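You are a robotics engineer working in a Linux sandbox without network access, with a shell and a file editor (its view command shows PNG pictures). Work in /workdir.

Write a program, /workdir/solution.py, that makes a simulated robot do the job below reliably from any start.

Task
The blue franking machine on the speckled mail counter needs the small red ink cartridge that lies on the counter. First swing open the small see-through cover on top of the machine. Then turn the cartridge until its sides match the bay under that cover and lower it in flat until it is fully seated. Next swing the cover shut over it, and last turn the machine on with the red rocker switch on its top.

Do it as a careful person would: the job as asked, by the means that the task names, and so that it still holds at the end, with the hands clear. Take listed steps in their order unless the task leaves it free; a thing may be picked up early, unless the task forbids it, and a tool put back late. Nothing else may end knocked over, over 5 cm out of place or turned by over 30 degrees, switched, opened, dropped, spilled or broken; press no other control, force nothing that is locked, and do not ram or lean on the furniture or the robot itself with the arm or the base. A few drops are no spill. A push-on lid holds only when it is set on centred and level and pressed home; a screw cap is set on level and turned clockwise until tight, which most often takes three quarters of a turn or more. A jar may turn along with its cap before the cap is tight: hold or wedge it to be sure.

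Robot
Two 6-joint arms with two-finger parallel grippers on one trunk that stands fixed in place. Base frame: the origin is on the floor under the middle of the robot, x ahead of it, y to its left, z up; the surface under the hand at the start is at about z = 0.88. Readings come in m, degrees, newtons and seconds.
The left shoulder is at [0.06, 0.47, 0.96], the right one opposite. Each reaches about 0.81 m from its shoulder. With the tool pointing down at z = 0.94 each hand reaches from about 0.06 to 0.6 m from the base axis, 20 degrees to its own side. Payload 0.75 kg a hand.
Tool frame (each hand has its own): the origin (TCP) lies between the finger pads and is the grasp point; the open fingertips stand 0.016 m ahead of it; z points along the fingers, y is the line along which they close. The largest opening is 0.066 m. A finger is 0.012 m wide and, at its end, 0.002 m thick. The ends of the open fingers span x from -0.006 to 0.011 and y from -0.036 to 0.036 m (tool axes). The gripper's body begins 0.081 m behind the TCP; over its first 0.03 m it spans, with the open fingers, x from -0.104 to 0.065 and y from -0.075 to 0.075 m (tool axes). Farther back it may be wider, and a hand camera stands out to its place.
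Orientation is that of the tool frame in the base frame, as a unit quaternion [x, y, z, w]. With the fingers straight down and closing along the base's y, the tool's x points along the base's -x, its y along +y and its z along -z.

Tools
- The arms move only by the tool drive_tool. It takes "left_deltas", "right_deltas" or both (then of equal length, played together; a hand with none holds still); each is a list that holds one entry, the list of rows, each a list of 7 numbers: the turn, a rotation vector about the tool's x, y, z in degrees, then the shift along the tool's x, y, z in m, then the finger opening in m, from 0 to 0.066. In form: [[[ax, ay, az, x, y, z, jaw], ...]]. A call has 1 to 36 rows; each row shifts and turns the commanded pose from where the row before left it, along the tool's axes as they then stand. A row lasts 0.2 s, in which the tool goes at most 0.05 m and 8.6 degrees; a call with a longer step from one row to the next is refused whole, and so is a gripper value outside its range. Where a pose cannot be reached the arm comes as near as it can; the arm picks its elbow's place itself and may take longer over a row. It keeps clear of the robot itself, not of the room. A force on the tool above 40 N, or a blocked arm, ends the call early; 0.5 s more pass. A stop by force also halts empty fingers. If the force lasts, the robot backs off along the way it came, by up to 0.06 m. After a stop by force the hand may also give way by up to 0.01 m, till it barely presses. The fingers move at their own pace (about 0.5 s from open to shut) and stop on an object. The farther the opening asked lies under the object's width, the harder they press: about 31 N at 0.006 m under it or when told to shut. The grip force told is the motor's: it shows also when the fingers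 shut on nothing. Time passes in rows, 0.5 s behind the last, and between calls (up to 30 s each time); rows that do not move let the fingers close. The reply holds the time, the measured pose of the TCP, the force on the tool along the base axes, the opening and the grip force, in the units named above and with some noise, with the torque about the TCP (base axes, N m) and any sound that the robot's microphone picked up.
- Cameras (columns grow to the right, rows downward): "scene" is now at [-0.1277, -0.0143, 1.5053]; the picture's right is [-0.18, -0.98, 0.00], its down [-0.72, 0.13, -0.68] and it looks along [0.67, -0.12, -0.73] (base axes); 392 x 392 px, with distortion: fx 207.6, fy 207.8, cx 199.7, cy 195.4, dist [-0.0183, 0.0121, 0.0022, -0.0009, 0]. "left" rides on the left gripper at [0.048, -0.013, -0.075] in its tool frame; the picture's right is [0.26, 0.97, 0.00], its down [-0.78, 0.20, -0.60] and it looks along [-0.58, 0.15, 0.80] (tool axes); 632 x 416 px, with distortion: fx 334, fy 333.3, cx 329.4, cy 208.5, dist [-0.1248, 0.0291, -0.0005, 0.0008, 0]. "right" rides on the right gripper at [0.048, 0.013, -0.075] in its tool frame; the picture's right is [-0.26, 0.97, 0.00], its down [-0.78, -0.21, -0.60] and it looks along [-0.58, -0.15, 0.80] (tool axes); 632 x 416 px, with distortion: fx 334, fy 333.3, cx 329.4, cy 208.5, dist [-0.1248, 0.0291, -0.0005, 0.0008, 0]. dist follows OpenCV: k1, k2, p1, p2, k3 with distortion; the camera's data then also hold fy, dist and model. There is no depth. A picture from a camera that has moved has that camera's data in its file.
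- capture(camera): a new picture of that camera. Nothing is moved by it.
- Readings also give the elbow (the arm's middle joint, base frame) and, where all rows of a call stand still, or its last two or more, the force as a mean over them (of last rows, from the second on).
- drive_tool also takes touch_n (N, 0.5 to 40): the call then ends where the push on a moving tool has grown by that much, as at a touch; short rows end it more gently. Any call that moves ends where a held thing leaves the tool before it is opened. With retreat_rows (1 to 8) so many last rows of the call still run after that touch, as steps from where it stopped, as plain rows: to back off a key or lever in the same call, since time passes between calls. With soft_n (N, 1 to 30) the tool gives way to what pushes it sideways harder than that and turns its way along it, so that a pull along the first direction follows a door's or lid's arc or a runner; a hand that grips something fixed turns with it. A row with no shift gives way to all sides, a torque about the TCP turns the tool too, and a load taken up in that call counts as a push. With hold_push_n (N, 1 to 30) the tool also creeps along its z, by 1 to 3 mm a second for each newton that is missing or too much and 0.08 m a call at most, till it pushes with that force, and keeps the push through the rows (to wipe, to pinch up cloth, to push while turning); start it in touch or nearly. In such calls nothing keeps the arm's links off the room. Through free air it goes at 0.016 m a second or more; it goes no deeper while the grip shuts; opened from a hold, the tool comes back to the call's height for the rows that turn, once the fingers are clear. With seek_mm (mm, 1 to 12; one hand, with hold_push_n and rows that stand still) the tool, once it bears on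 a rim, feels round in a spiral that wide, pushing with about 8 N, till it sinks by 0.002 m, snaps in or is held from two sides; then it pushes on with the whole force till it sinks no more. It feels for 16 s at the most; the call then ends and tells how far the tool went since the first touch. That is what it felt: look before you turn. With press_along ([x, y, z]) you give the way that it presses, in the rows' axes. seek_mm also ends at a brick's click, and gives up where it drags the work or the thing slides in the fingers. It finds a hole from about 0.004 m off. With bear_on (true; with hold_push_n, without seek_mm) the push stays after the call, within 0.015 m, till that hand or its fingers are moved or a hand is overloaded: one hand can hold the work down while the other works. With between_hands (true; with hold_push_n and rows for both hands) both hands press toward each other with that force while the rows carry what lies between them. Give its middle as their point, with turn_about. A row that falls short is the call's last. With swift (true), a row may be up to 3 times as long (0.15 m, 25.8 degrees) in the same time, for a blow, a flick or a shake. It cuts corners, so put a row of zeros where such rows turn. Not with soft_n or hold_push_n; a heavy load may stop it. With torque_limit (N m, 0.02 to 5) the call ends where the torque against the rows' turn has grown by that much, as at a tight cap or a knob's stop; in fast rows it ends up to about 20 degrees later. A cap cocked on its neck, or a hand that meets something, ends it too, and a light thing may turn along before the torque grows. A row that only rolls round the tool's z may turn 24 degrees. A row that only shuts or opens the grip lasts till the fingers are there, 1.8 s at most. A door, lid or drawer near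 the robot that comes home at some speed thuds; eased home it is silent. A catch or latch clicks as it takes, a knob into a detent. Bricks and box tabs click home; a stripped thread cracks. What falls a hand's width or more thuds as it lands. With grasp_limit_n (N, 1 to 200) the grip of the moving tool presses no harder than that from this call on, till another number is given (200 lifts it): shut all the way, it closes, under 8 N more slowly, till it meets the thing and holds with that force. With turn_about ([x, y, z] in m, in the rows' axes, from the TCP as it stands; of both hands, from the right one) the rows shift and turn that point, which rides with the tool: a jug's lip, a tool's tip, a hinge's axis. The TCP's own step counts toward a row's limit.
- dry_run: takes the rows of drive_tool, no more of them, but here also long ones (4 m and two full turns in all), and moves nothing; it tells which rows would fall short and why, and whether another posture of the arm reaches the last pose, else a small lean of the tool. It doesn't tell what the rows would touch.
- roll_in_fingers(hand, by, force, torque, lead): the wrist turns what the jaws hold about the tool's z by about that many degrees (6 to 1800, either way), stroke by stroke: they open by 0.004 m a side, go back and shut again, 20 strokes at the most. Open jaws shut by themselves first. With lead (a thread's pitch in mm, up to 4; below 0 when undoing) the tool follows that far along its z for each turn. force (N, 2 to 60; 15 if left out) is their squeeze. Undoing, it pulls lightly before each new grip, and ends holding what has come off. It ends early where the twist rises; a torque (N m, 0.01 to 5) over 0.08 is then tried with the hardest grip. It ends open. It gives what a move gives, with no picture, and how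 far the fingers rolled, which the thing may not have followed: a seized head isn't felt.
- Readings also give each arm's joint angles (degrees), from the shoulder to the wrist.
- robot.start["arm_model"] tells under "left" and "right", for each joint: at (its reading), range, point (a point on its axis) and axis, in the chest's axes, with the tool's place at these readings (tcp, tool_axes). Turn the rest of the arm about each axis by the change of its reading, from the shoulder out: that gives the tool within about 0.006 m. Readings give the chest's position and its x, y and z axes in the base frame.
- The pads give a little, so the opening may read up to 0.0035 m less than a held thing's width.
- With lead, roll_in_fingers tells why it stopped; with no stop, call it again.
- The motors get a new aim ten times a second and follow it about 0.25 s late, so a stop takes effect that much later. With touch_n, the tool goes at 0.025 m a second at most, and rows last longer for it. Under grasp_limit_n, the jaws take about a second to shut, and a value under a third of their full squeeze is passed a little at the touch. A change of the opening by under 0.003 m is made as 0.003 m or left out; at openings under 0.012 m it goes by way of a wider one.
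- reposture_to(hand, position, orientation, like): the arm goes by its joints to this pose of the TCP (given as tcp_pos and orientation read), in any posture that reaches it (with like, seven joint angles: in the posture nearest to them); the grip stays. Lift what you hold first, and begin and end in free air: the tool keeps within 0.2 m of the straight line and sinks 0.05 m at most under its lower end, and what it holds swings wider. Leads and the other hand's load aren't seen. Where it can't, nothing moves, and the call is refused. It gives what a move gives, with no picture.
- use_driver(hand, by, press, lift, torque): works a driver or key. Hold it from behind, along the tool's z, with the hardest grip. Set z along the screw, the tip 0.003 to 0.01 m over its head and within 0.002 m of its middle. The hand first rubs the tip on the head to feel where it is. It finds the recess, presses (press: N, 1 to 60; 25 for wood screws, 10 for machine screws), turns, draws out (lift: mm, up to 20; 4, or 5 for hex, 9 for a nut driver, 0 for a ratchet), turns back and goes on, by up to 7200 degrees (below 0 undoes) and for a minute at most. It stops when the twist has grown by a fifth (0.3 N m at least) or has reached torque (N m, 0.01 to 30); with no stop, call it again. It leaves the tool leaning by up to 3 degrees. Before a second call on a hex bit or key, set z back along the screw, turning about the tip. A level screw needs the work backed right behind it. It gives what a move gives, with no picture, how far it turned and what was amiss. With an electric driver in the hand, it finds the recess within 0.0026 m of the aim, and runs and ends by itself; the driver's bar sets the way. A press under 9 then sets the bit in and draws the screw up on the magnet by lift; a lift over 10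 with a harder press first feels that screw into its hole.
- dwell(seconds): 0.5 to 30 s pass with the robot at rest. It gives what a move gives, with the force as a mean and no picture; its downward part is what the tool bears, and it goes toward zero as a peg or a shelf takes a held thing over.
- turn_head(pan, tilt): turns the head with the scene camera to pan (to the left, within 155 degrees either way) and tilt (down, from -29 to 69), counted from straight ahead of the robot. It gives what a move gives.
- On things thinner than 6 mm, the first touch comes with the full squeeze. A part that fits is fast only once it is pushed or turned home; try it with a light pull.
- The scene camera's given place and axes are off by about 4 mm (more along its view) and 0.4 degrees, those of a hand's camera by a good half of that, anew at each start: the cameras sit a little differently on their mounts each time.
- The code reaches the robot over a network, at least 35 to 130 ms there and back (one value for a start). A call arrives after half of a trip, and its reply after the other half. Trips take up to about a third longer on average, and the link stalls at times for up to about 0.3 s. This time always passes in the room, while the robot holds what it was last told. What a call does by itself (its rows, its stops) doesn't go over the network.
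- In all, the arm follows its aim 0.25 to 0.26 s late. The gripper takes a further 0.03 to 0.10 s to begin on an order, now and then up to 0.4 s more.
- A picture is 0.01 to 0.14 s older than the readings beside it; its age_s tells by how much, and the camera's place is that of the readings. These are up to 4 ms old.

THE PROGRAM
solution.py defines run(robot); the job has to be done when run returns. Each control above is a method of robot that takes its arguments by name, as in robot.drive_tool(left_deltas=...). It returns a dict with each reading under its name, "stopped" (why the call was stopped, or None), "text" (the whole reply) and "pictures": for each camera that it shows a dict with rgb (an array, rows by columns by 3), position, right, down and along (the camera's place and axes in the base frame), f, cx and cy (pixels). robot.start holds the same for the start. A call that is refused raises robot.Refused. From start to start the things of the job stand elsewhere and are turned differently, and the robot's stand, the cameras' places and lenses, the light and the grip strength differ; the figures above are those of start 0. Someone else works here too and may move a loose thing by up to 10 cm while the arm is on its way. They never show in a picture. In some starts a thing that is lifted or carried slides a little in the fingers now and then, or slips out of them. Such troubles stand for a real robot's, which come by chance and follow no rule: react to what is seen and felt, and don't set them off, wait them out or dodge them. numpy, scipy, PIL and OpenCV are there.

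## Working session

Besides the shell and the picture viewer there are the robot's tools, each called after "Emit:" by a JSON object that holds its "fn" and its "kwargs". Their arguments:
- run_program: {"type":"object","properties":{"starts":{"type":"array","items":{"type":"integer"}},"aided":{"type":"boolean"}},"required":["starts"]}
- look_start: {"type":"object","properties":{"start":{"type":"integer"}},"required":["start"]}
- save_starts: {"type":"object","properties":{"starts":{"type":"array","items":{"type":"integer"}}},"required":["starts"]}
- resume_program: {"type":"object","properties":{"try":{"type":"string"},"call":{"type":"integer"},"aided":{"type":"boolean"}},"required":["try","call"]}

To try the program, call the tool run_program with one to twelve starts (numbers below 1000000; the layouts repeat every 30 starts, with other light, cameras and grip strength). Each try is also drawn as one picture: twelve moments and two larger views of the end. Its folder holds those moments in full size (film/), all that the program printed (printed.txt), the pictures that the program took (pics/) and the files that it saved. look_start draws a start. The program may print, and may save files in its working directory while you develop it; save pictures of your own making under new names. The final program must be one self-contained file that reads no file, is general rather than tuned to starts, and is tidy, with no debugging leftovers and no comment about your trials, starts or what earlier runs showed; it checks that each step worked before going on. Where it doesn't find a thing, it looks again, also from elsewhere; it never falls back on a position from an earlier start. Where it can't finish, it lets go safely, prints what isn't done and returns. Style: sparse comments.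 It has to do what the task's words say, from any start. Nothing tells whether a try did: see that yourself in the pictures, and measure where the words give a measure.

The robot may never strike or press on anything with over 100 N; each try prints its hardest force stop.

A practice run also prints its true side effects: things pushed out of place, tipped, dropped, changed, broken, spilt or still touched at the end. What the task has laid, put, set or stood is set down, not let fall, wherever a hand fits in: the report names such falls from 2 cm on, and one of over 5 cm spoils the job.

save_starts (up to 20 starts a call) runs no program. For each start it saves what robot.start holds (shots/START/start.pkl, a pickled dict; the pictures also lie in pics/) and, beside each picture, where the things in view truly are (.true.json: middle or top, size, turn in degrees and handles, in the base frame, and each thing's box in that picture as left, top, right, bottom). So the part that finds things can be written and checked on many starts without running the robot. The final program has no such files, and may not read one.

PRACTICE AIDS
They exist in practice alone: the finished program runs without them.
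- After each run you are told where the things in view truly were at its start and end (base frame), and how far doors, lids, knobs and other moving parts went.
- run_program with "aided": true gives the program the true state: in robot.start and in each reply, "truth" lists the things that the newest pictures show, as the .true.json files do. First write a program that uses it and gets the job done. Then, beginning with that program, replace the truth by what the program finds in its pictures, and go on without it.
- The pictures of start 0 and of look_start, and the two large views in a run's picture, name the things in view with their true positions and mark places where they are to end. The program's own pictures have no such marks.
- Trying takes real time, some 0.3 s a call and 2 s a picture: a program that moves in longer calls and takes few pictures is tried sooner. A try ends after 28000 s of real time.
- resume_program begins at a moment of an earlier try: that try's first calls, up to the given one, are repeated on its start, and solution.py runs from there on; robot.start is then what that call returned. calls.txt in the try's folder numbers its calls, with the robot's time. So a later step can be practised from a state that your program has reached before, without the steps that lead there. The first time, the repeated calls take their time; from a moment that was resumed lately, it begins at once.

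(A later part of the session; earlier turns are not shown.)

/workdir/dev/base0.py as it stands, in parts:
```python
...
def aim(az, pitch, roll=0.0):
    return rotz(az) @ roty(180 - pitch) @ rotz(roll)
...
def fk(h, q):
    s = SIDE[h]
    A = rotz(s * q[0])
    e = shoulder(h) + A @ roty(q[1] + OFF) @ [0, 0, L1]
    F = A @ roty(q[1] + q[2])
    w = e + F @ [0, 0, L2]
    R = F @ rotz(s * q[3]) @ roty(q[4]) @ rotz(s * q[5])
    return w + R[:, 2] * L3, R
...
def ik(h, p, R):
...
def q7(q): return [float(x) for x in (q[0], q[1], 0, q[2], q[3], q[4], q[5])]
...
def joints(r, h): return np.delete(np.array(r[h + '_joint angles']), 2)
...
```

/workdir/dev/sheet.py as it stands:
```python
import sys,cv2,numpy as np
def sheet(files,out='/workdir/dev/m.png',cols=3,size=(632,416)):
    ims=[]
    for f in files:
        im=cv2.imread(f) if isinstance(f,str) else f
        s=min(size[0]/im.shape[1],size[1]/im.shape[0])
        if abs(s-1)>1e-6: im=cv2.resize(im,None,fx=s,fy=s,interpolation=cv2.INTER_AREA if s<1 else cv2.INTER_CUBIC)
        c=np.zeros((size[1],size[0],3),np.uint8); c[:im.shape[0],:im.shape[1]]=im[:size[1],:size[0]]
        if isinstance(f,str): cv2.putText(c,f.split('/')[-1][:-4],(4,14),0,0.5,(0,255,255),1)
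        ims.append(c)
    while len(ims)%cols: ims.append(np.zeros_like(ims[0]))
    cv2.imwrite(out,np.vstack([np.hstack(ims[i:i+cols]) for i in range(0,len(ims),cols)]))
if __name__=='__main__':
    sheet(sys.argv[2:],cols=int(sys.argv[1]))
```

View /workdir/dev/m.png

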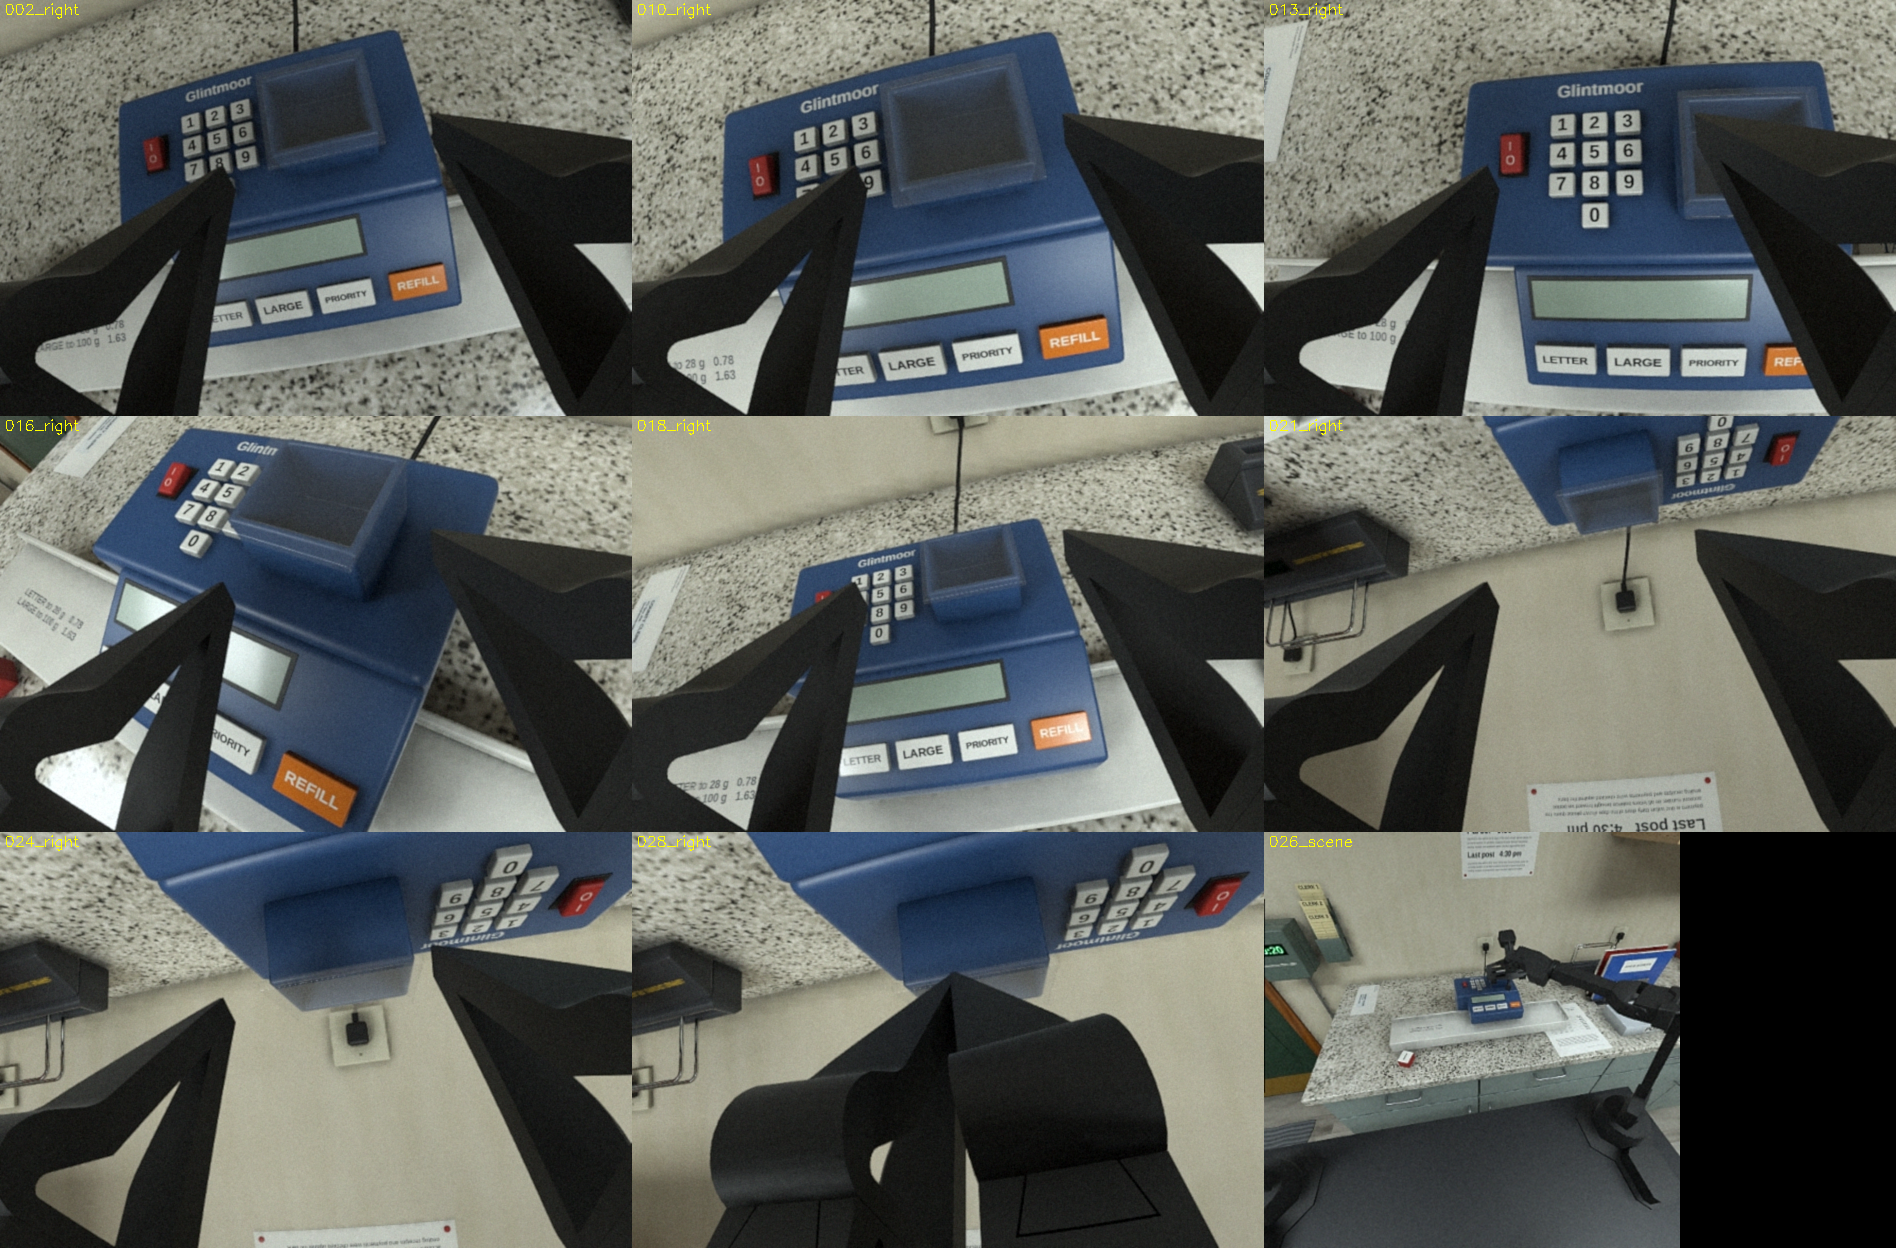

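```bash
cd /workdir; python3 - <<'E'
import cv2
from dev.sheet import sheet
a=cv2.imread('runs/004_start0/pics/026_scene.png')[80:200,170:330]
b=cv2.imread('runs/004_start0/pics/003_scene.png')[80:200,170:330]
print(cv2.imread('runs/004_start0/film/09_19s.png').shape, cv2.imread('runs/004_start0/film.png').shape)
sheet([a,b,'runs/004_start0/film/09_19s.png','runs/004_start0/film/04_11s.png'],cols=2,size=(800,600))
E
```

```text
(400, 640, 3) (1000, 1280, 3)
```

View /workdir/dev/m.png

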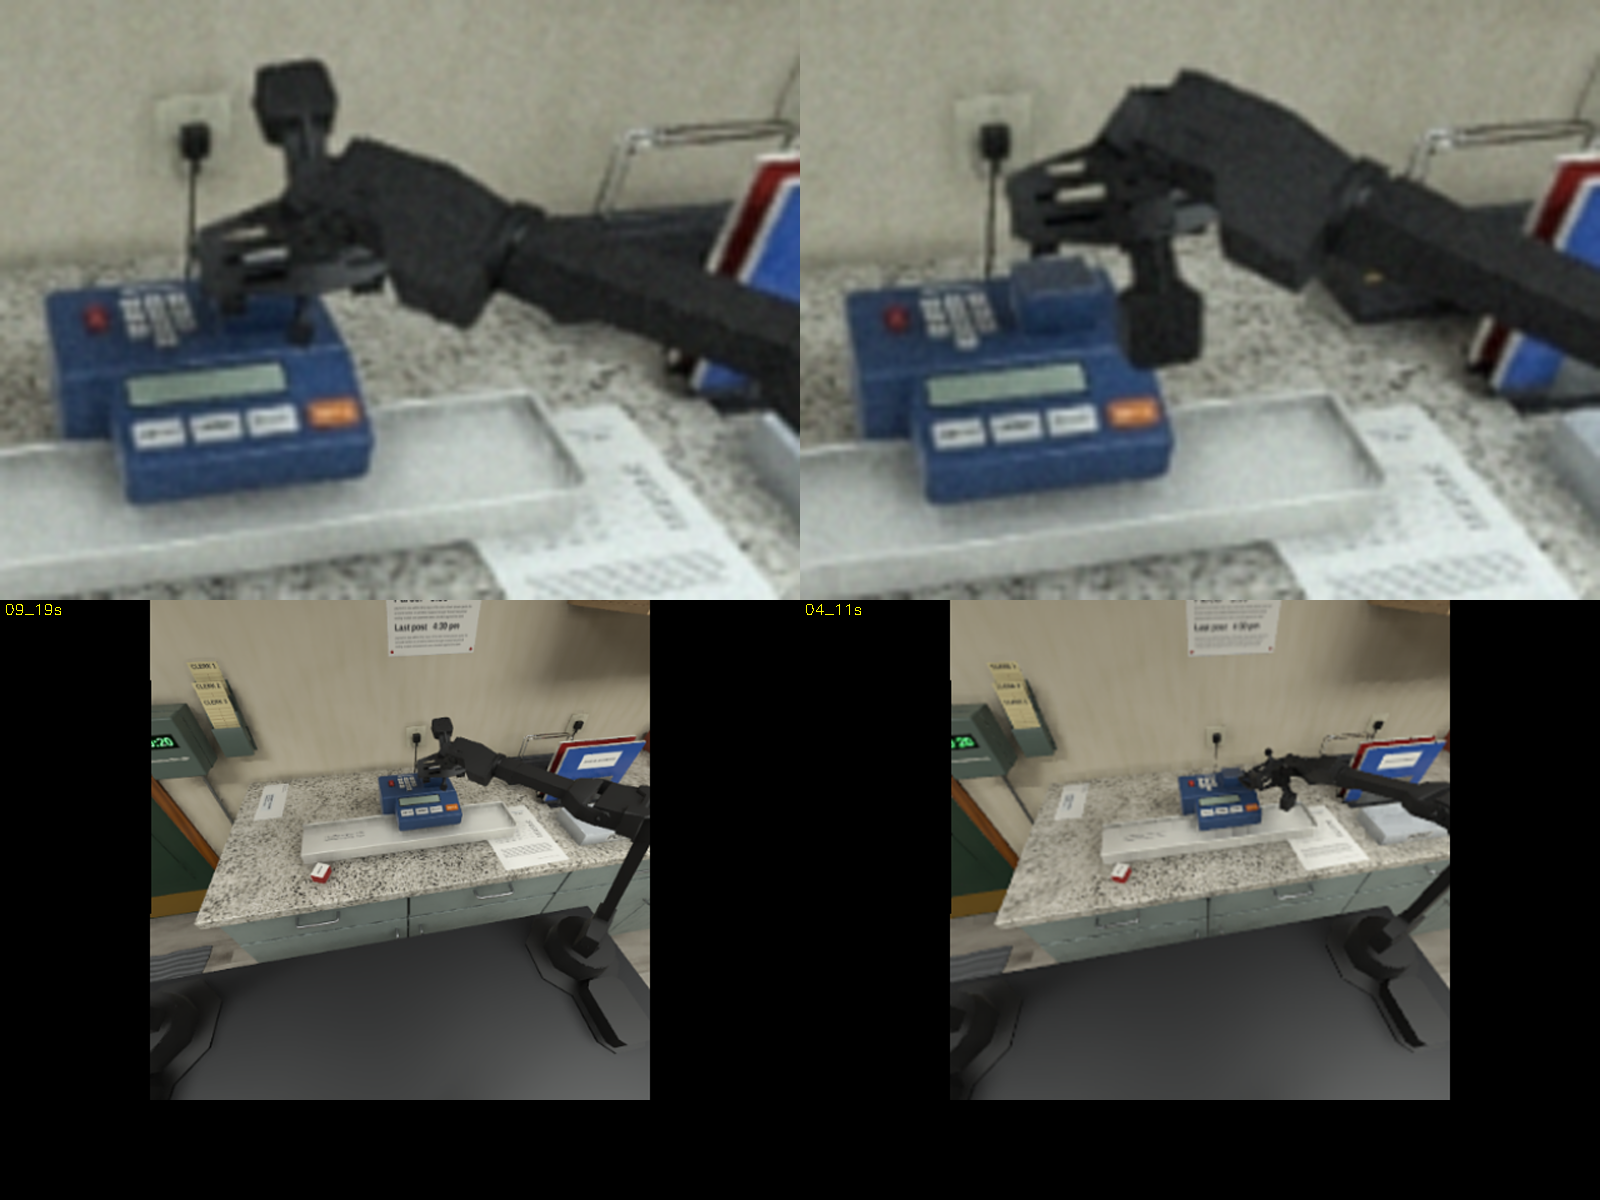

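View /workdir/runs/004_start0/film.png

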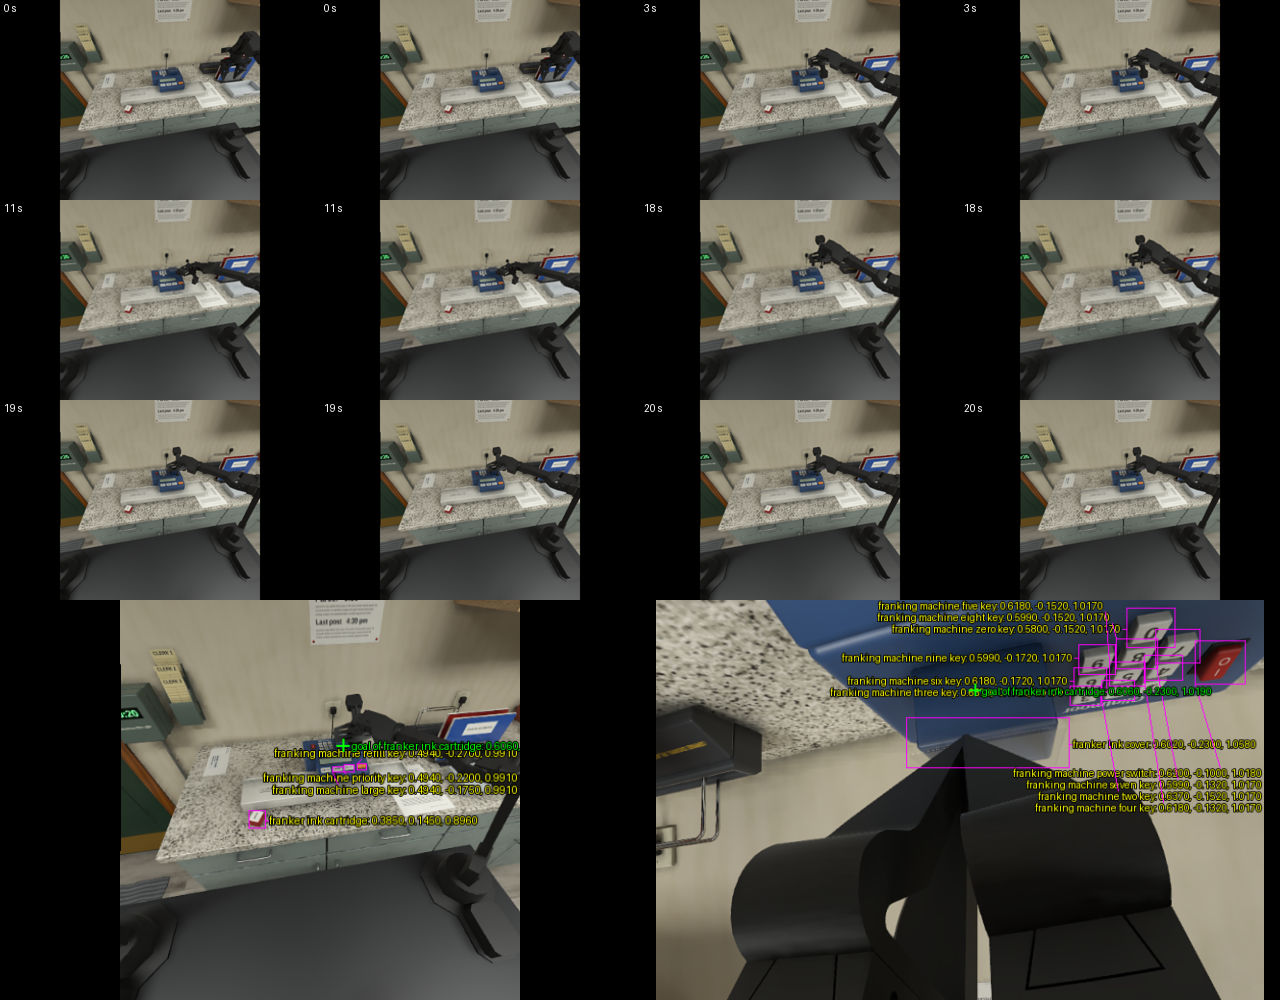

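```bash
cd /workdir; python3 - <<'E'
import cv2,numpy as np
a=cv2.imread('runs/004_start0/pics/016_right.png')[0:220,130:450]
b=cv2.imread('runs/004_start0/pics/010_right.png')[20:240,110:430]
g=lambda im:(255*(cv2.resize(im,None,fx=3,fy=3,interpolation=cv2.INTER_CUBIC)/255.)**0.7).astype(np.uint8)
cv2.imwrite('dev/m.png',np.hstack([g(a),g(b)]))
import pickle
L=pickle.load(open('runs/004_start0/log.pkl','rb'))
for t in L[0]['truth']: 
    if 'cover' in t['name'] or 'switch' in t['name'] or 'five' in t['name']: print(t)
print({k:v for k,v in L[0]['pictures']['right'].items() if k!='rgb'})
E
```

```text
{'name': 'franker ink cover', 'centre': [0.602, -0.23, 1.058], 'handles': [[0.573, -0.23, 1.058]], 'moves': 'turns', 'axis': [0.0, 1.0, 0.0], 'pivot': [0.632, -0.1, 1.058], 'now': -0.0, 'shut_open': [0.0, 100.0]}
{'name': 'franking machine power switch', 'centre': [0.62, -0.1, 1.018], 'handles': [[0.619, -0.1, 1.022]], 'moves': 'turns', 'axis': [0.0, 1.0, 0.0], 'pivot': [0.621, -0.1, 1.016], 'now': -12.0, 'shut_open': [-12.0, 12.0]}
{'name': 'franking machine five key', 'centre': [0.618, -0.152, 1.017], 'handles': [[0.618, -0.152, 1.02]], 'moves': 'slides', 'axis': [0.0, 0.0, -1.0], 'now': -0.0, 'shut_open': [0.0, 0.002]}
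{'position': array([ 0.5002, -0.2443,  1.2259]), 'right': array([-0.1794, -0.9655, -0.1888]), 'down': array([-0.9579,  0.2152, -0.1902]), 'along': array([ 0.2243,  0.1467, -0.9635]), 'f': 334.0, 'cx': 329.4, 'cy': 208.5, 'fy': 333.3, 'dist': array([-0.1248,  0.0291, -0.0005,  0.0008,  0.    ]), 'model': 'radial', 'age_s': 0.029}
```

View /workdir/dev/m.png

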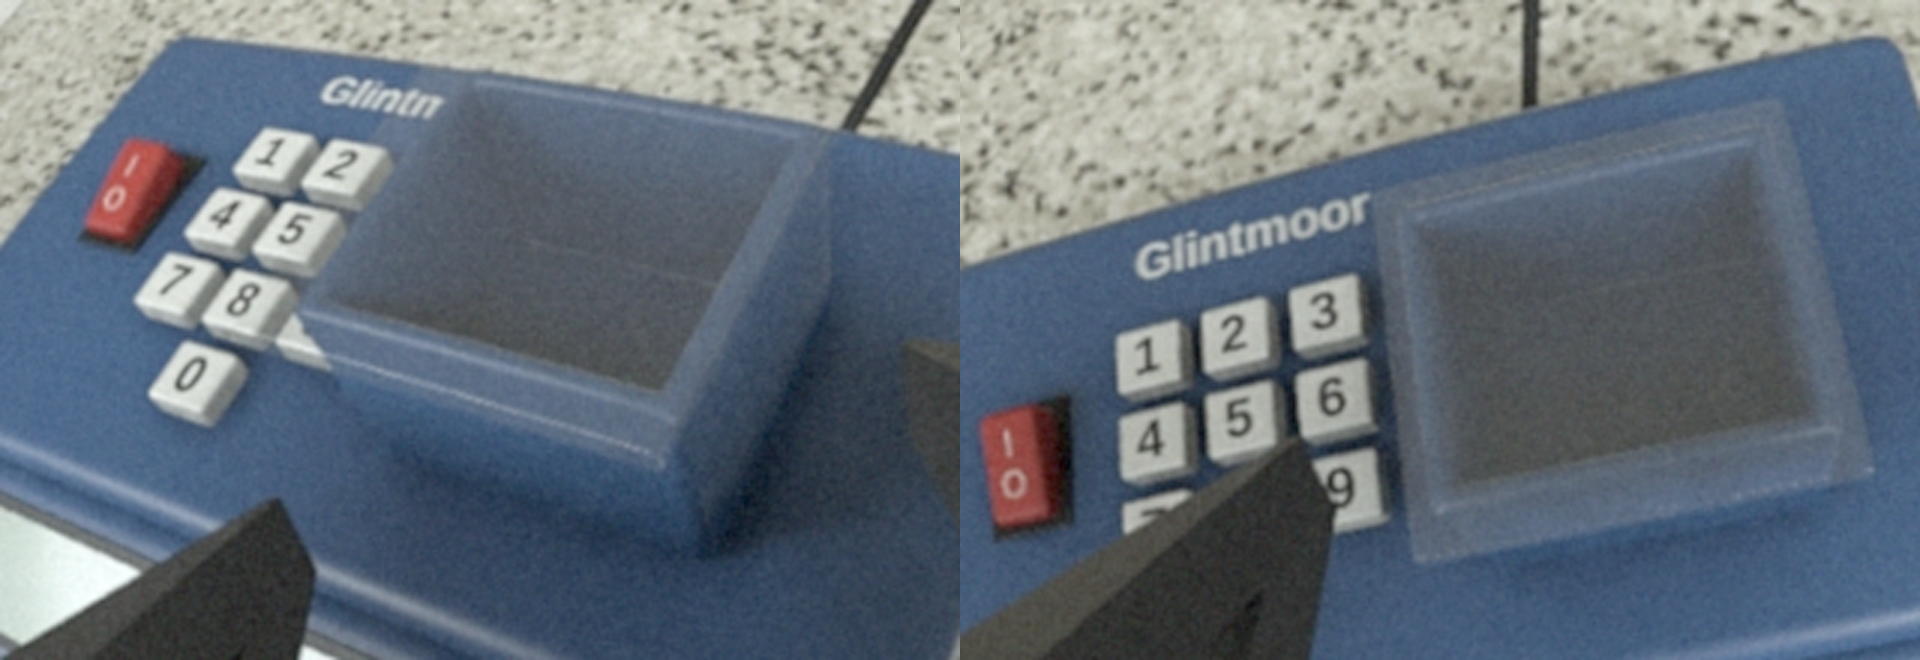

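```bash
cd /workdir; python3 - <<'E'
import cv2,numpy as np
a=cv2.imread('runs/004_start0/pics/013_right.png')
im=cv2.resize(a[50:416,190:600],None,fx=3,fy=3,interpolation=cv2.INTER_CUBIC)
for x in range(200,600,20):
    cv2.line(im,((x-190)*3+1,0),((x-190)*3+1,8),(0,255,255),1); cv2.putText(im,str(x),((x-190)*3-12,20),0,0.4,(0,255,255),1)
for y in range(60,416,20):
    cv2.line(im,(0,(y-50)*3+1),(8,(y-50)*3+1),(0,255,255),1); cv2.putText(im,str(y),(10,(y-50)*3+5),0,0.4,(0,255,255),1)
cv2.imwrite('dev/m.png',im)
for n,(x,y) in dict(blue=(280,235),blue2=(450,330),key=(290,190),disp=(380,297),frame=(380,277),orange=(520,350),red=(248,168),finger=(520,220),deck=(240,350),bay=(445,180)).items():
    print(n,a[y-1:y+2,x-1:x+2].reshape(-1,3).mean(0)[::-1].round())
E
```

```text
blue [43. 63. 93.]
blue2 [ 77.  98. 128.]
key [171. 175. 167.]
disp [134. 152. 140.]
frame [47. 52. 57.]
orange [202. 129.  71.]
red [127.  48.  43.]
finger [18. 19. 16.]
deck [183. 190. 181.]
bay [49. 49. 50.]
```

View /workdir/dev/m.png

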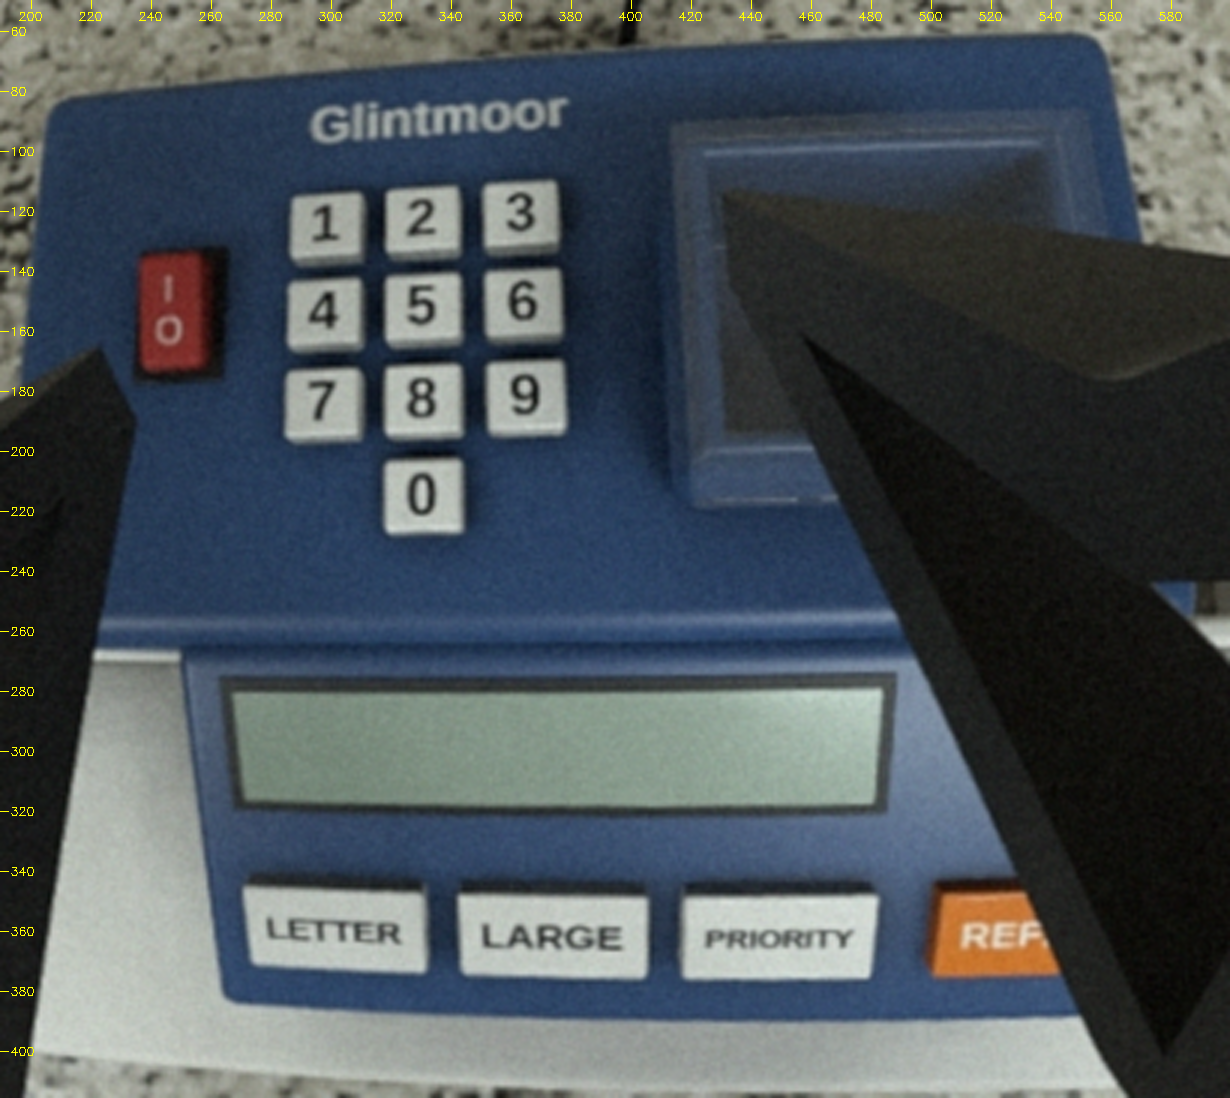

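```bash
cd /workdir; cat > dev/vis0.py <<'E'
import json, numpy as np, cv2
from scipy.spatial.transform import Rotation as Rot
from scipy.optimize import least_squares
from scipy import ndimage as ndi
def frame(p, R=np.eye(3)):
    T = np.eye(4); T[:3, :3] = R; T[:3, 3] = p; return T
def inv(T): return frame(-T[:3, :3].T @ T[:3, 3], T[:3, :3].T)
def apply(T, P): return np.asarray(P, float) @ T[:3, :3].T + T[:3, 3]
def twist(v): return frame(v[3:], Rot.from_rotvec(v[:3]).as_matrix())
def load(path):
    d = json.load(open(path[:-4] + '.json')); d['rgb'] = cv2.imread(path)[..., ::-1].copy(); return d
class View:
    def __init__(self, pic):
        self.rgb = np.asarray(pic['rgb'], np.float32)
        R = Rot.from_matrix(np.array([pic['right'], pic['down'], pic['along']]).T).as_matrix()
        self.T = frame(pic['position'], R)
        self.K = np.array([[pic['f'], 0, pic['cx']], [0, pic.get('fy', pic['f']), pic['cy']], [0, 0, 1.]])
        self.dist = np.array(pic.get('dist', np.zeros(5)), float)
    def pixels(self, P):
        z = np.maximum(P[..., 2], 1e-3)
        x, y = P[..., 0] / z, P[..., 1] / z
        k1, k2, p1, p2, k3 = self.dist
        r = x * x + y * y
        s = 1 + r * (k1 + r * (k2 + r * k3))
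        u = x * s + 2 * p1 * x * y + p2 * (r + 2 * x * x)
        v = y * s + p1 * (r + 2 * y * y) + 2 * p2 * x * y
        return np.stack([u * self.K[0, 0] + self.K[0, 2], v * self.K[1, 1] + self.K[1, 2]], -1)
    def rays(self, uv):
        n = cv2.undistortPointsIter(np.asarray(uv, float).reshape(-1, 1, 2), self.K, self.dist, None, None, (3, 30, 1e-9)).reshape(-1, 2)
        return np.c_[n, np.ones(len(n))]
def on_plane(v, Tc, uv, p0, n):
    d = v.rays(uv) @ Tc[:3, :3].T
    return Tc[:3, 3] + d * ((np.array(p0) - Tc[:3, 3]) @ n / (d @ n))[:, None]
E
python3 - <<'E'
import sys; sys.path.insert(0,'dev')
from vis0 import *
np.set_printoptions(precision=4,suppress=True)
v=View(load('runs/004_start0/pics/013_right.png'))
z=lambda *p: (np.array(p,float).reshape(-1,2)-1)/3+[190,50]
P=[[.0315,.098,.001],[.0315,.078,.001],[.0315,.058,.001],[.0125,.098,.001],[.0125,.078,.001],[.0125,.058,.001],[-.0065,.098,.001],[-.0065,.078,.001],[-.0065,.058,.001],[-.0255,.078,.001],[-.1128,.1,-.024],[-.1128,.055,-.024],[-.1128,.01,-.024]]
uv=z(325,225,423,219,521,213,323,312,422,306,524,301,321,403,422,399,526,396,423,496,336,930,554,935,779,937)
T0=frame([-.6055,.23,-1.019])@v.T
r=least_squares(lambda x:(v.pixels(apply(inv(T0@twist(x)),P))-uv).ravel(),np.zeros(6))
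T=T0@twist(r.x); print(np.degrees(r.x[:3]),r.x[3:],np.abs(r.fun).max())
n=np.array([-.38,0,.92]); n/=np.linalg.norm(n)
print('key0',on_plane(v,T,z(384,458,464,458,464,533,384,533),[0,0,.001],[0,0,1]))
print('large',on_plane(v,T,z(458,893,649,894,647,978,463,976),P[-2],n))
print('disp',on_plane(v,T,z(232,691,884,688,873,805,243,803),np.array(P[-2])-n*.005,n))
print('switch',on_plane(v,T,z(138,252,200,250,200,370,138,370),[0,0,.003],[0,0,1]))
print('body',on_plane(v,T,z(50,100,1100,32,100,625,880,615),[0,0,-.005],[0,0,1]))
print('head',on_plane(v,T,z(222,1000,1060,1017,182,660),np.array(P[-2])-n*.005,n))
print('cover',on_plane(v,T,z(670,122,1090,108,692,508),[0,0,.04],[0,0,1]))
print('inner',on_plane(v,T,z(703,155,1045,145,722,435),[0,0,.036],[0,0,1]))
E
```

```text
[-1.0347  3.1862 -0.5129] [-0.003  -0.0063 -0.0011] 0.4339514523394996
key0 [[-0.0179  0.0856  0.001 ]
 [-0.0184  0.0701  0.001 ]
 [-0.0328  0.0703  0.001 ]
 [-0.0325  0.0856  0.001 ]]
large [[-0.1037  0.074  -0.0202]
 [-0.1034  0.036  -0.0201]
 [-0.1222  0.0361 -0.0279]
 [-0.1226  0.0739 -0.028 ]]
disp [[-0.0628  0.1182 -0.0088]
 [-0.0631 -0.0083 -0.0089]
 [-0.0862 -0.0079 -0.0184]
 [-0.0863  0.1186 -0.0185]]
switch [[0.0274 0.1376 0.003 ]
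 [0.0268 0.124  0.003 ]
 [0.0009 0.1228 0.003 ]
 [0.0016 0.1361 0.003 ]]
body [[ 0.0711  0.166  -0.005 ]
 [ 0.0711 -0.0663 -0.005 ]
 [-0.0497  0.1455 -0.005 ]
 [-0.0495 -0.0072 -0.005 ]]
head [[-0.1335  0.1292 -0.038 ]
 [-0.1347 -0.0519 -0.0384]
 [-0.0567  0.128  -0.0062]]
cover [[ 0.0279  0.0329  0.04  ]
 [ 0.0278 -0.0342  0.04  ]
 [-0.0347  0.0333  0.04  ]]
inner [[ 0.0238  0.0274  0.036 ]
 [ 0.0236 -0.028   0.036 ]
 [-0.023   0.0276  0.036 ]]
```

```bash
cd /workdir; cat > dev/vis1.py <<'E'
SLOPE = Rot.from_euler('y', -22.5, degrees=True).as_matrix()
def panel_list(par=None):
    out = [(frame([x, y, .001]), .0075, .0075) for x in (.0315, .0125, -.0065) for y in (.098, .078, .058)]
    out += [(frame([-.0255, .078, .001]), .0075, .0075)]
    out += [(frame([-.1128, y, -.024], SLOPE), .010, .019) for y in (.1, .055, .01)]
    out += [(frame([-.1128, -.04, -.024], SLOPE), .010, .019)]
    out += [(frame([-.0746, .055, -.0136], SLOPE), .0127, .0632)]
    return out
def outline(T, hx, hy, gap=.004, inset=.003):
    P, N = [], []
    for n, t, h, l in (((1, 0, 0), (0, 1, 0), hx, hy), ((0, 1, 0), (1, 0, 0), hy, hx)):
        for s in (-1, 1):
            for u in np.linspace(inset - l, l - inset, int(np.clip(2 * l / gap, 2, 12))):
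                P.append(s * h * np.array(n) + u * np.array(t)); N.append(s * np.array(n))
    return apply(T, P), np.array(N) @ T[:3, :3].T, np.cross(T[:3, 2], np.array(N) @ T[:3, :3].T)
def sample(img, uv):
    return ndi.map_coordinates(img, [uv[..., 1], uv[..., 0]], order=1, mode='constant', cval=np.nan)
def edge_search(v, img, Tco, P, N, D, reach, least):
    """Offsets of the steepest fall of img, outward across each model edge point."""
    a = v.pixels(apply(Tco, P))
    t = v.pixels(apply(Tco, P + D * 1e-4)) - a
    n = np.c_[t[:, 1], -t[:, 0]] / np.linalg.norm(t, axis=1)[:, None]
    n *= np.sign(np.sum(n * (v.pixels(apply(Tco, P + N * 1e-4)) - a), 1))[:, None]
    s = np.arange(-reach - 1.5, reach + 1.6, .5)
    t = np.c_[-n[:, 1], n[:, 0]]
    prof = np.mean([sample(img, a[:, None] + n[:, None] * s[:, None] + k * t[:, None]) for k in (-1.5, 0, 1.5)], 0)
    g = np.nan_to_num(prof[:, :-4] - prof[:, 4:])
    i = np.argmax(g[:, 1:-1] * (1 - .3 * (s[3:-3] / reach) ** 2), 1) + 1
    k = np.arange(len(i))
    l, m, r = g[k, i - 1], g[k, i], g[k, i + 1]
    off = s[i + 2] + .25 * np.clip((r - l) / np.maximum(2 * m - l - r, 1e-9), -2, 2)
    return a + n * off[:, None], n, (m > least) & np.isfinite(prof).all(1), m
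PANELS = panel_list()
_o = [outline(*p) for p in PANELS]
MP, MN, MD = (np.vstack([o[k] for o in _o]) for k in range(3))
MID = np.concatenate([[i] * len(o[0]) for i, o in enumerate(_o)])
def coarse(v, Tcm, span=9.):
    F = np.log(cv2.GaussianBlur(v.rgb[..., 0], (0, 0), 1.2) + 25)
    H, W = F.shape
    P, N = MP[::2], MN[::2]
    best = []
    g = np.radians(np.arange(-span, span + .1, .6))
    Rs = Rot.from_rotvec([(a, b, 0) for a in g for b in g]).as_matrix().astype(np.float32)
    for roll in (-6, -3, 0, 3, 6):
        for dz in (-.012, 0, .012):
            T = twist(np.array([0, 0, np.radians(roll), 0, 0, dz])) @ Tcm
            val = []
            for Q in (P - N * .002, P + N * .002):
                uv = v.pixels(apply(T, Q).astype(np.float32) @ Rs.transpose(0, 2, 1))
                ok = (uv[..., 0] > 0) & (uv[..., 0] < W - 1) & (uv[..., 1] > 0) & (uv[..., 1] < H - 1)
                uv = np.where(ok[..., None], uv + .5, 0).astype(int)
                val.append(np.where(ok, F[uv[..., 1], uv[..., 0]], np.nan))
            sc = np.nan_to_num(np.clip(val[0] - val[1], -.6, .6)).sum(1)
            k = np.argmax(sc)
            best.append((sc[k], frame([0, 0, 0], Rs[k]) @ T))
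    best.sort(key=lambda b: -b[0])
    return [b[1] for b in best[:4]]
def refine(v, T, reaches=(7, 5, 3, 2, 2)):
    img = cv2.GaussianBlur(v.rgb[..., 0], (0, 0), .7)
    least = .1 * np.percentile(img, 97)
    T0 = T
    for reach in reaches:
        eye = inv(T)[:3, 3]
        hid = (np.sum((eye - MP) * MN, 1) < .1 * np.linalg.norm(eye - MP, axis=1)) | (MID == 14)
        uv, n, ok, m = edge_search(v, img, T, MP, MN, MD, reach, least)
        if ok.sum() < 20: return T, 0, None
        w = np.where(hid, 1, .35)[ok]
        def res(x):
            return np.r_[w * np.sum((v.pixels(apply(twist(x) @ T, MP[ok])) - uv[ok]) * n[ok], 1), x[:3] * 3, x[3:] * 20]
        r = least_squares(res, np.zeros(6), loss='cauchy', f_scale=reach * .2, x_scale=[1, 1, 1, .15, .15, .15], max_nfev=15)
        T = twist(r.x) @ T
    e = np.sum((v.pixels(apply(T, MP)) - uv) * n, 1)
    return T, int(np.sum(ok & (np.abs(e) < 1))), (uv, n, ok, hid, e)
def fit_machine(v, Tcm):
    return max((refine(v, T) for T in coarse(v, Tcm)), key=lambda r: r[1])
E
cat > dev/t1.py <<'E'
import sys,time,glob
exec(open('dev/vis0.py').read()); exec(open('dev/vis1.py').read())
from sheet import sheet
np.set_printoptions(precision=1,suppress=True)
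Twm=frame([.6055,-.23,1.019])
Ttc=None
ims=[]
for f in sorted(glob.glob('runs/004_start0/pics/*right.png'))[1:]:
    v=View(load(f)); t=time.time()
    T,n,(uv,nn,ok,hid,e)=fit_machine(v,inv(v.T)@Twm)
    true=Twm@inv(T)
    tc=np.array([0.048, 0.013, -0.075]); Rtc=Rot.from_matrix(np.array([[-0.2588, 0.9659, 0.00],[-0.777, -0.208, -0.595],[-0.575, -0.154, 0.804]]).T).as_matrix()
    Tct=inv(frame(tc,Rtc))
    a,b=true@Tct,v.T@Tct
    print(f[-13:],n,ok.sum(),'rms %.2f'%np.sqrt(np.mean(e[ok&hid&(abs(e)<1)]**2)),'dp',(a[:3,3]-b[:3,3])*1e3,'rot',Rot.from_matrix(a[:3,:3]@b[:3,:3].T).as_rotvec(degrees=True),'tool',Rot.from_matrix(b[:3,:3].T@a[:3,:3]).as_rotvec(degrees=True),'%.1fs'%(time.time()-t))
    im=v.rgb[...,::-1].astype(np.uint8).copy()
    for p,o,ee in zip(v.pixels(apply(T,MP)),ok,e): cv2.circle(im,tuple(int(x) for x in p+.5),1,(0,255,0) if o and abs(ee)<1 else (0,0,255),-1)
    ims.append(im)
sheet(ims[:6])
E
python3 dev/t1.py
```

```text
002_right.png 209 235 rms 0.20 dp [ 3.2 -4.2  3.1] rot [-2.8  0.7 -0.1] tool [-2.  -0.7 -2. ] 0.6s
010_right.png 183 210 rms 0.22 dp [ 3.6 -3.2  3.2] rot [-3.   0.8  0.1] tool [-1.9 -0.8 -2.3] 0.6s
013_right.png 238 255 rms 0.25 dp [ 3.8 -2.6  2.4] rot [-3.1  0.7  0.1] tool [-1.8 -1.2 -2.3] 0.6s
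016_right.png 144 171 rms 0.32 dp [-0.8  8.1 -1.6] rot [-2.9  0.7  2.9] tool [ 1.5 -2.  -3.2] 0.7s
018_right.png 216 234 rms 0.31 dp [ 3.8 -2.5  6.6] rot [-3.  -0.5 -0.7] tool [-1.8  0.5 -2.5] 0.6s
021_right.png 115 115 rms 0.14 dp [ 0.9 -2.7  0.2] rot [-2.8  0.4  0.3] tool [ 1.9  0.4 -2. ] 0.4s
024_right.png 114 120 rms 0.16 dp [ 0.3 -1.2 -0.2] rot [-3.2  0.1  0.5] tool [ 1.9  0.1 -2.6] 0.4s
028_right.png 117 120 rms 0.16 dp [ 0.2 -0.9 -0.4] rot [-3.2  0.1  0.5] tool [ 1.9  0.1 -2.6] 0.3s
```

View /workdir/dev/m.png

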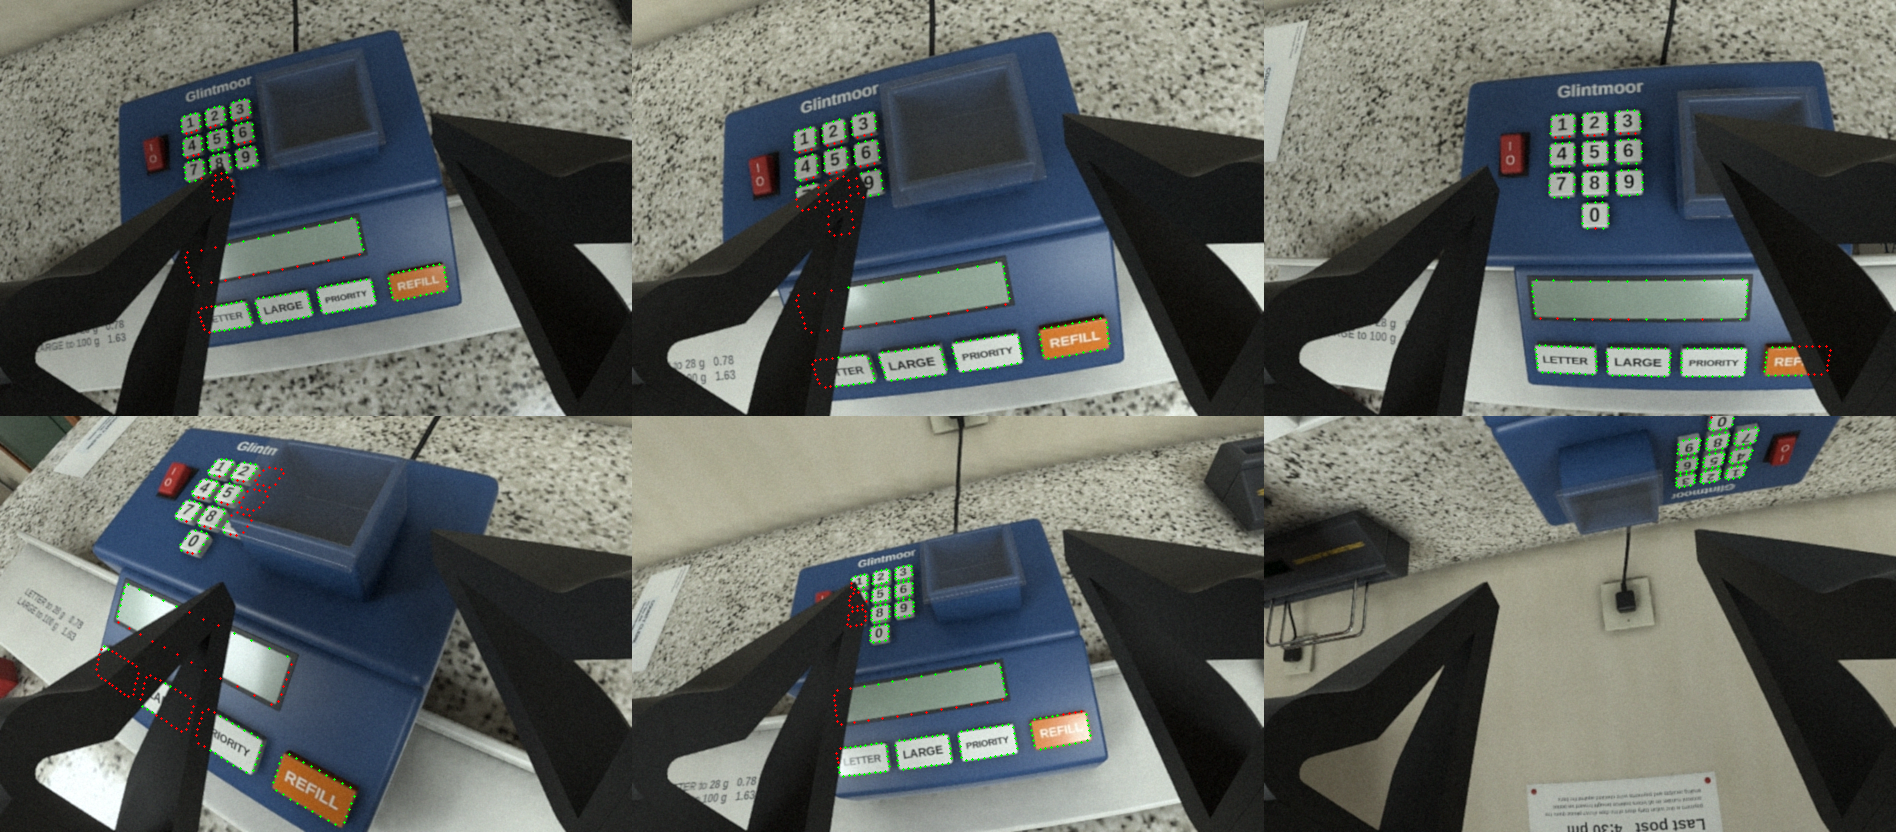

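```bash
cd /workdir; cat > dev/arm0.py <<'E'
LOG = []
class Arm:
    def __init__(self, robot, h):
        self.robot, self.h, self.jaw = robot, h, 0.066
        self.q = joints(robot.start, h); self.last = robot.start
        self.sync(self.q)
    def sync(self, q):
        p, R = fk(self.h, q)
        self.last = self.robot.reposture_to(hand=self.h, position=[float(x) for x in p], orientation=[float(x) for x in Rot.from_matrix(R).as_quat()], like=q7(q))
        self.q = np.array(q); self.log('sync')
    def log(self, tag):
        LOG.append(dict(tag=tag, h=self.h, q=self.q.copy(), r={k: v for k, v in self.last.items() if k != 'pictures'}))
    def goq(self, q, tag='', step=0.04, turn=8, rows_min=1, **kw):
        n = rows_min
        while True:
            T = [fk(self.h, self.q + (q - self.q) * i / n) for i in range(n + 1)]
            rows = [[*map(float, Rot.from_matrix(a[1].T @ b[1]).as_rotvec(degrees=True)), *map(float, a[1].T @ (b[0] - a[0])), self.jaw] for a, b in zip(T, T[1:])]
            if all(np.linalg.norm(r[:3]) < turn and np.linalg.norm(r[3:6]) < step for r in rows): break
            n += 1
        for i in range(0, n, 36):
            self.last = self.robot.drive_tool(**{self.h + '_deltas': [rows[i:i + 36]]}, **kw)
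            if self.last['stopped']: print('STOP', tag, self.last['stopped'])
        self.q = np.array(q); self.log(tag)
    def go(self, p, R, tag='', **kw):
        qs = [q for q in ik(self.h, p, R) if q[4] > 0]
        if not qs: print('no ik', tag, p); return False
        self.goq(qs[0], tag, **kw); return True
    def cap(self, c=None):
        r = self.robot.capture(camera=c or self.h)
        LOG.append(dict(tag='cap', h=c or self.h, q=self.q.copy(), r=self.last, pic=r['pictures'][c or self.h], truth=r.get('truth')))
E
cat > dev/exp2.py <<'E'
def run(robot):
    truth = {t['name']: t for t in robot.start['truth']}
    bay = np.array(truth['franker ink bay']['top']); cart = np.array(truth['franker ink cartridge']['centre']); yaw = truth['franker ink cartridge']['yaw']
    R, L = Arm(robot, 'right'), Arm(robot, 'left')
    R.go(np.array([0.4, -0.3, 1.2]), aim(0, 30, 180))
    R.go(bay + [-0.07, 0, 0.13], aim(0, 50, 180))
    q0 = R.q.copy()
    for d in list(np.arange(0, 4.1, .4)) + list(np.arange(3.6, -.1, -.4)) + list(np.arange(.4, 3.3, .4)):
        R.goq(q0 + d * np.array([.5, -1, .7, .6, .6, .6]), 'fric')
    for i in range(2):
        R.last = robot.dwell(seconds=5); R.log('dwell')
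    rng = np.random.default_rng(1)
    for i in range(14):
        if R.go(bay + [-0.07, 0.04, 0.115] + rng.uniform(-1, 1, 3) * [.03, .05, .025], aim(rng.uniform(-15, 12), rng.uniform(42, 68), 180 + rng.uniform(-10, 10)), 'view'):
            R.cap()
    R.go(np.array([0.45, -0.12, 1.2]), aim(0, 60, 180))
    for z, pitch in ((0.16, 10), (0.09, 10), (0.05, 10), (0.06, 40)):
        if L.go(cart + [0, 0, z], aim(yaw, pitch, 0), 'cart'): L.cap()
    L.go(cart + [0, 0, 0.15], aim(yaw, 10, 0))
    for z, pitch in ((0.15, 30), (0.09, 45), (0.05, 45)):
        if L.go(cart + [-0.02, 0, z], aim(yaw, pitch, 180), 'cart'): L.cap()
    L.go(cart + [0, 0, 0.25], aim(yaw, 45, 180))
    if L.go(np.array([0.38, 0.03, 1.25]), aim(-80, 115, 180)): L.cap()
    R.jaw = 0.0; R.goq(R.q); L.cap(); R.cap()
    R.go(np.array([0.45, -0.12, 1.2]), aim(0, 70, 100)); L.cap()
    R.jaw = 0.048; R.goq(R.q); L.cap(); R.cap()
    pickle.dump(LOG, open('log.pkl', 'wb'))
E
cat dev/base0.py dev/arm0.py dev/exp2.py > solution.py; python3 - <<'E'
import sys; sys.path.insert(0,'/workdir/dev')
from base0 import *
cart=np.array([.385,.145,.896]);yaw=-24
for h,p,R in (('right',[0.4, -0.3, 1.2], aim(0, 30, 180)),('left',cart+[0,0,.16],aim(yaw,10,0)),('left',cart+[-.02,0,.15],aim(yaw,30,180)),('left',cart+[-.02,0,.05],aim(yaw,45,180)),('left',cart+[0,0,.25],aim(yaw,45,180)),('left',[0.38, 0.03, 1.25], aim(-80, 115, 180)),('right',[0.45, -0.12, 1.2], aim(0, 60, 180)),('right',[0.45, -0.12, 1.2], aim(0, 70, 100))):
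    print(h,np.round(ik(h,np.array(p),R)).tolist())
E
```

```text
right [[35.0, -9.0, 78.0, -17.0, 86.0, -147.0], [35.0, -9.0, 78.0, 163.0, -86.0, 33.0]]
left [[47.0, 13.0, 74.0, -4.0, 84.0, 23.0]]
left [[53.0, -0.0, 98.0, -17.0, 56.0, -145.0], [53.0, -0.0, 98.0, 163.0, -56.0, 35.0]]
left [[57.0, 2.0, 122.0, -57.0, 27.0, -101.0], [57.0, 2.0, 122.0, 123.0, -27.0, 79.0]]
left [[54.0, -5.0, 91.0, -25.0, 56.0, -143.0], [54.0, -5.0, 91.0, 155.0, -56.0, 37.0]]
left [[42.0, 8.0, 98.0, 137.0, 55.0, 46.0], [42.0, 8.0, 98.0, -43.0, -55.0, -134.0]]
right [[58.0, 11.0, 68.0, -52.0, 69.0, -117.0], [58.0, 11.0, 68.0, 128.0, -69.0, 63.0]]
right [[60.0, 9.0, 77.0, -65.0, 64.0, 175.0], [60.0, 9.0, 77.0, 115.0, -64.0, -5.0]]
```

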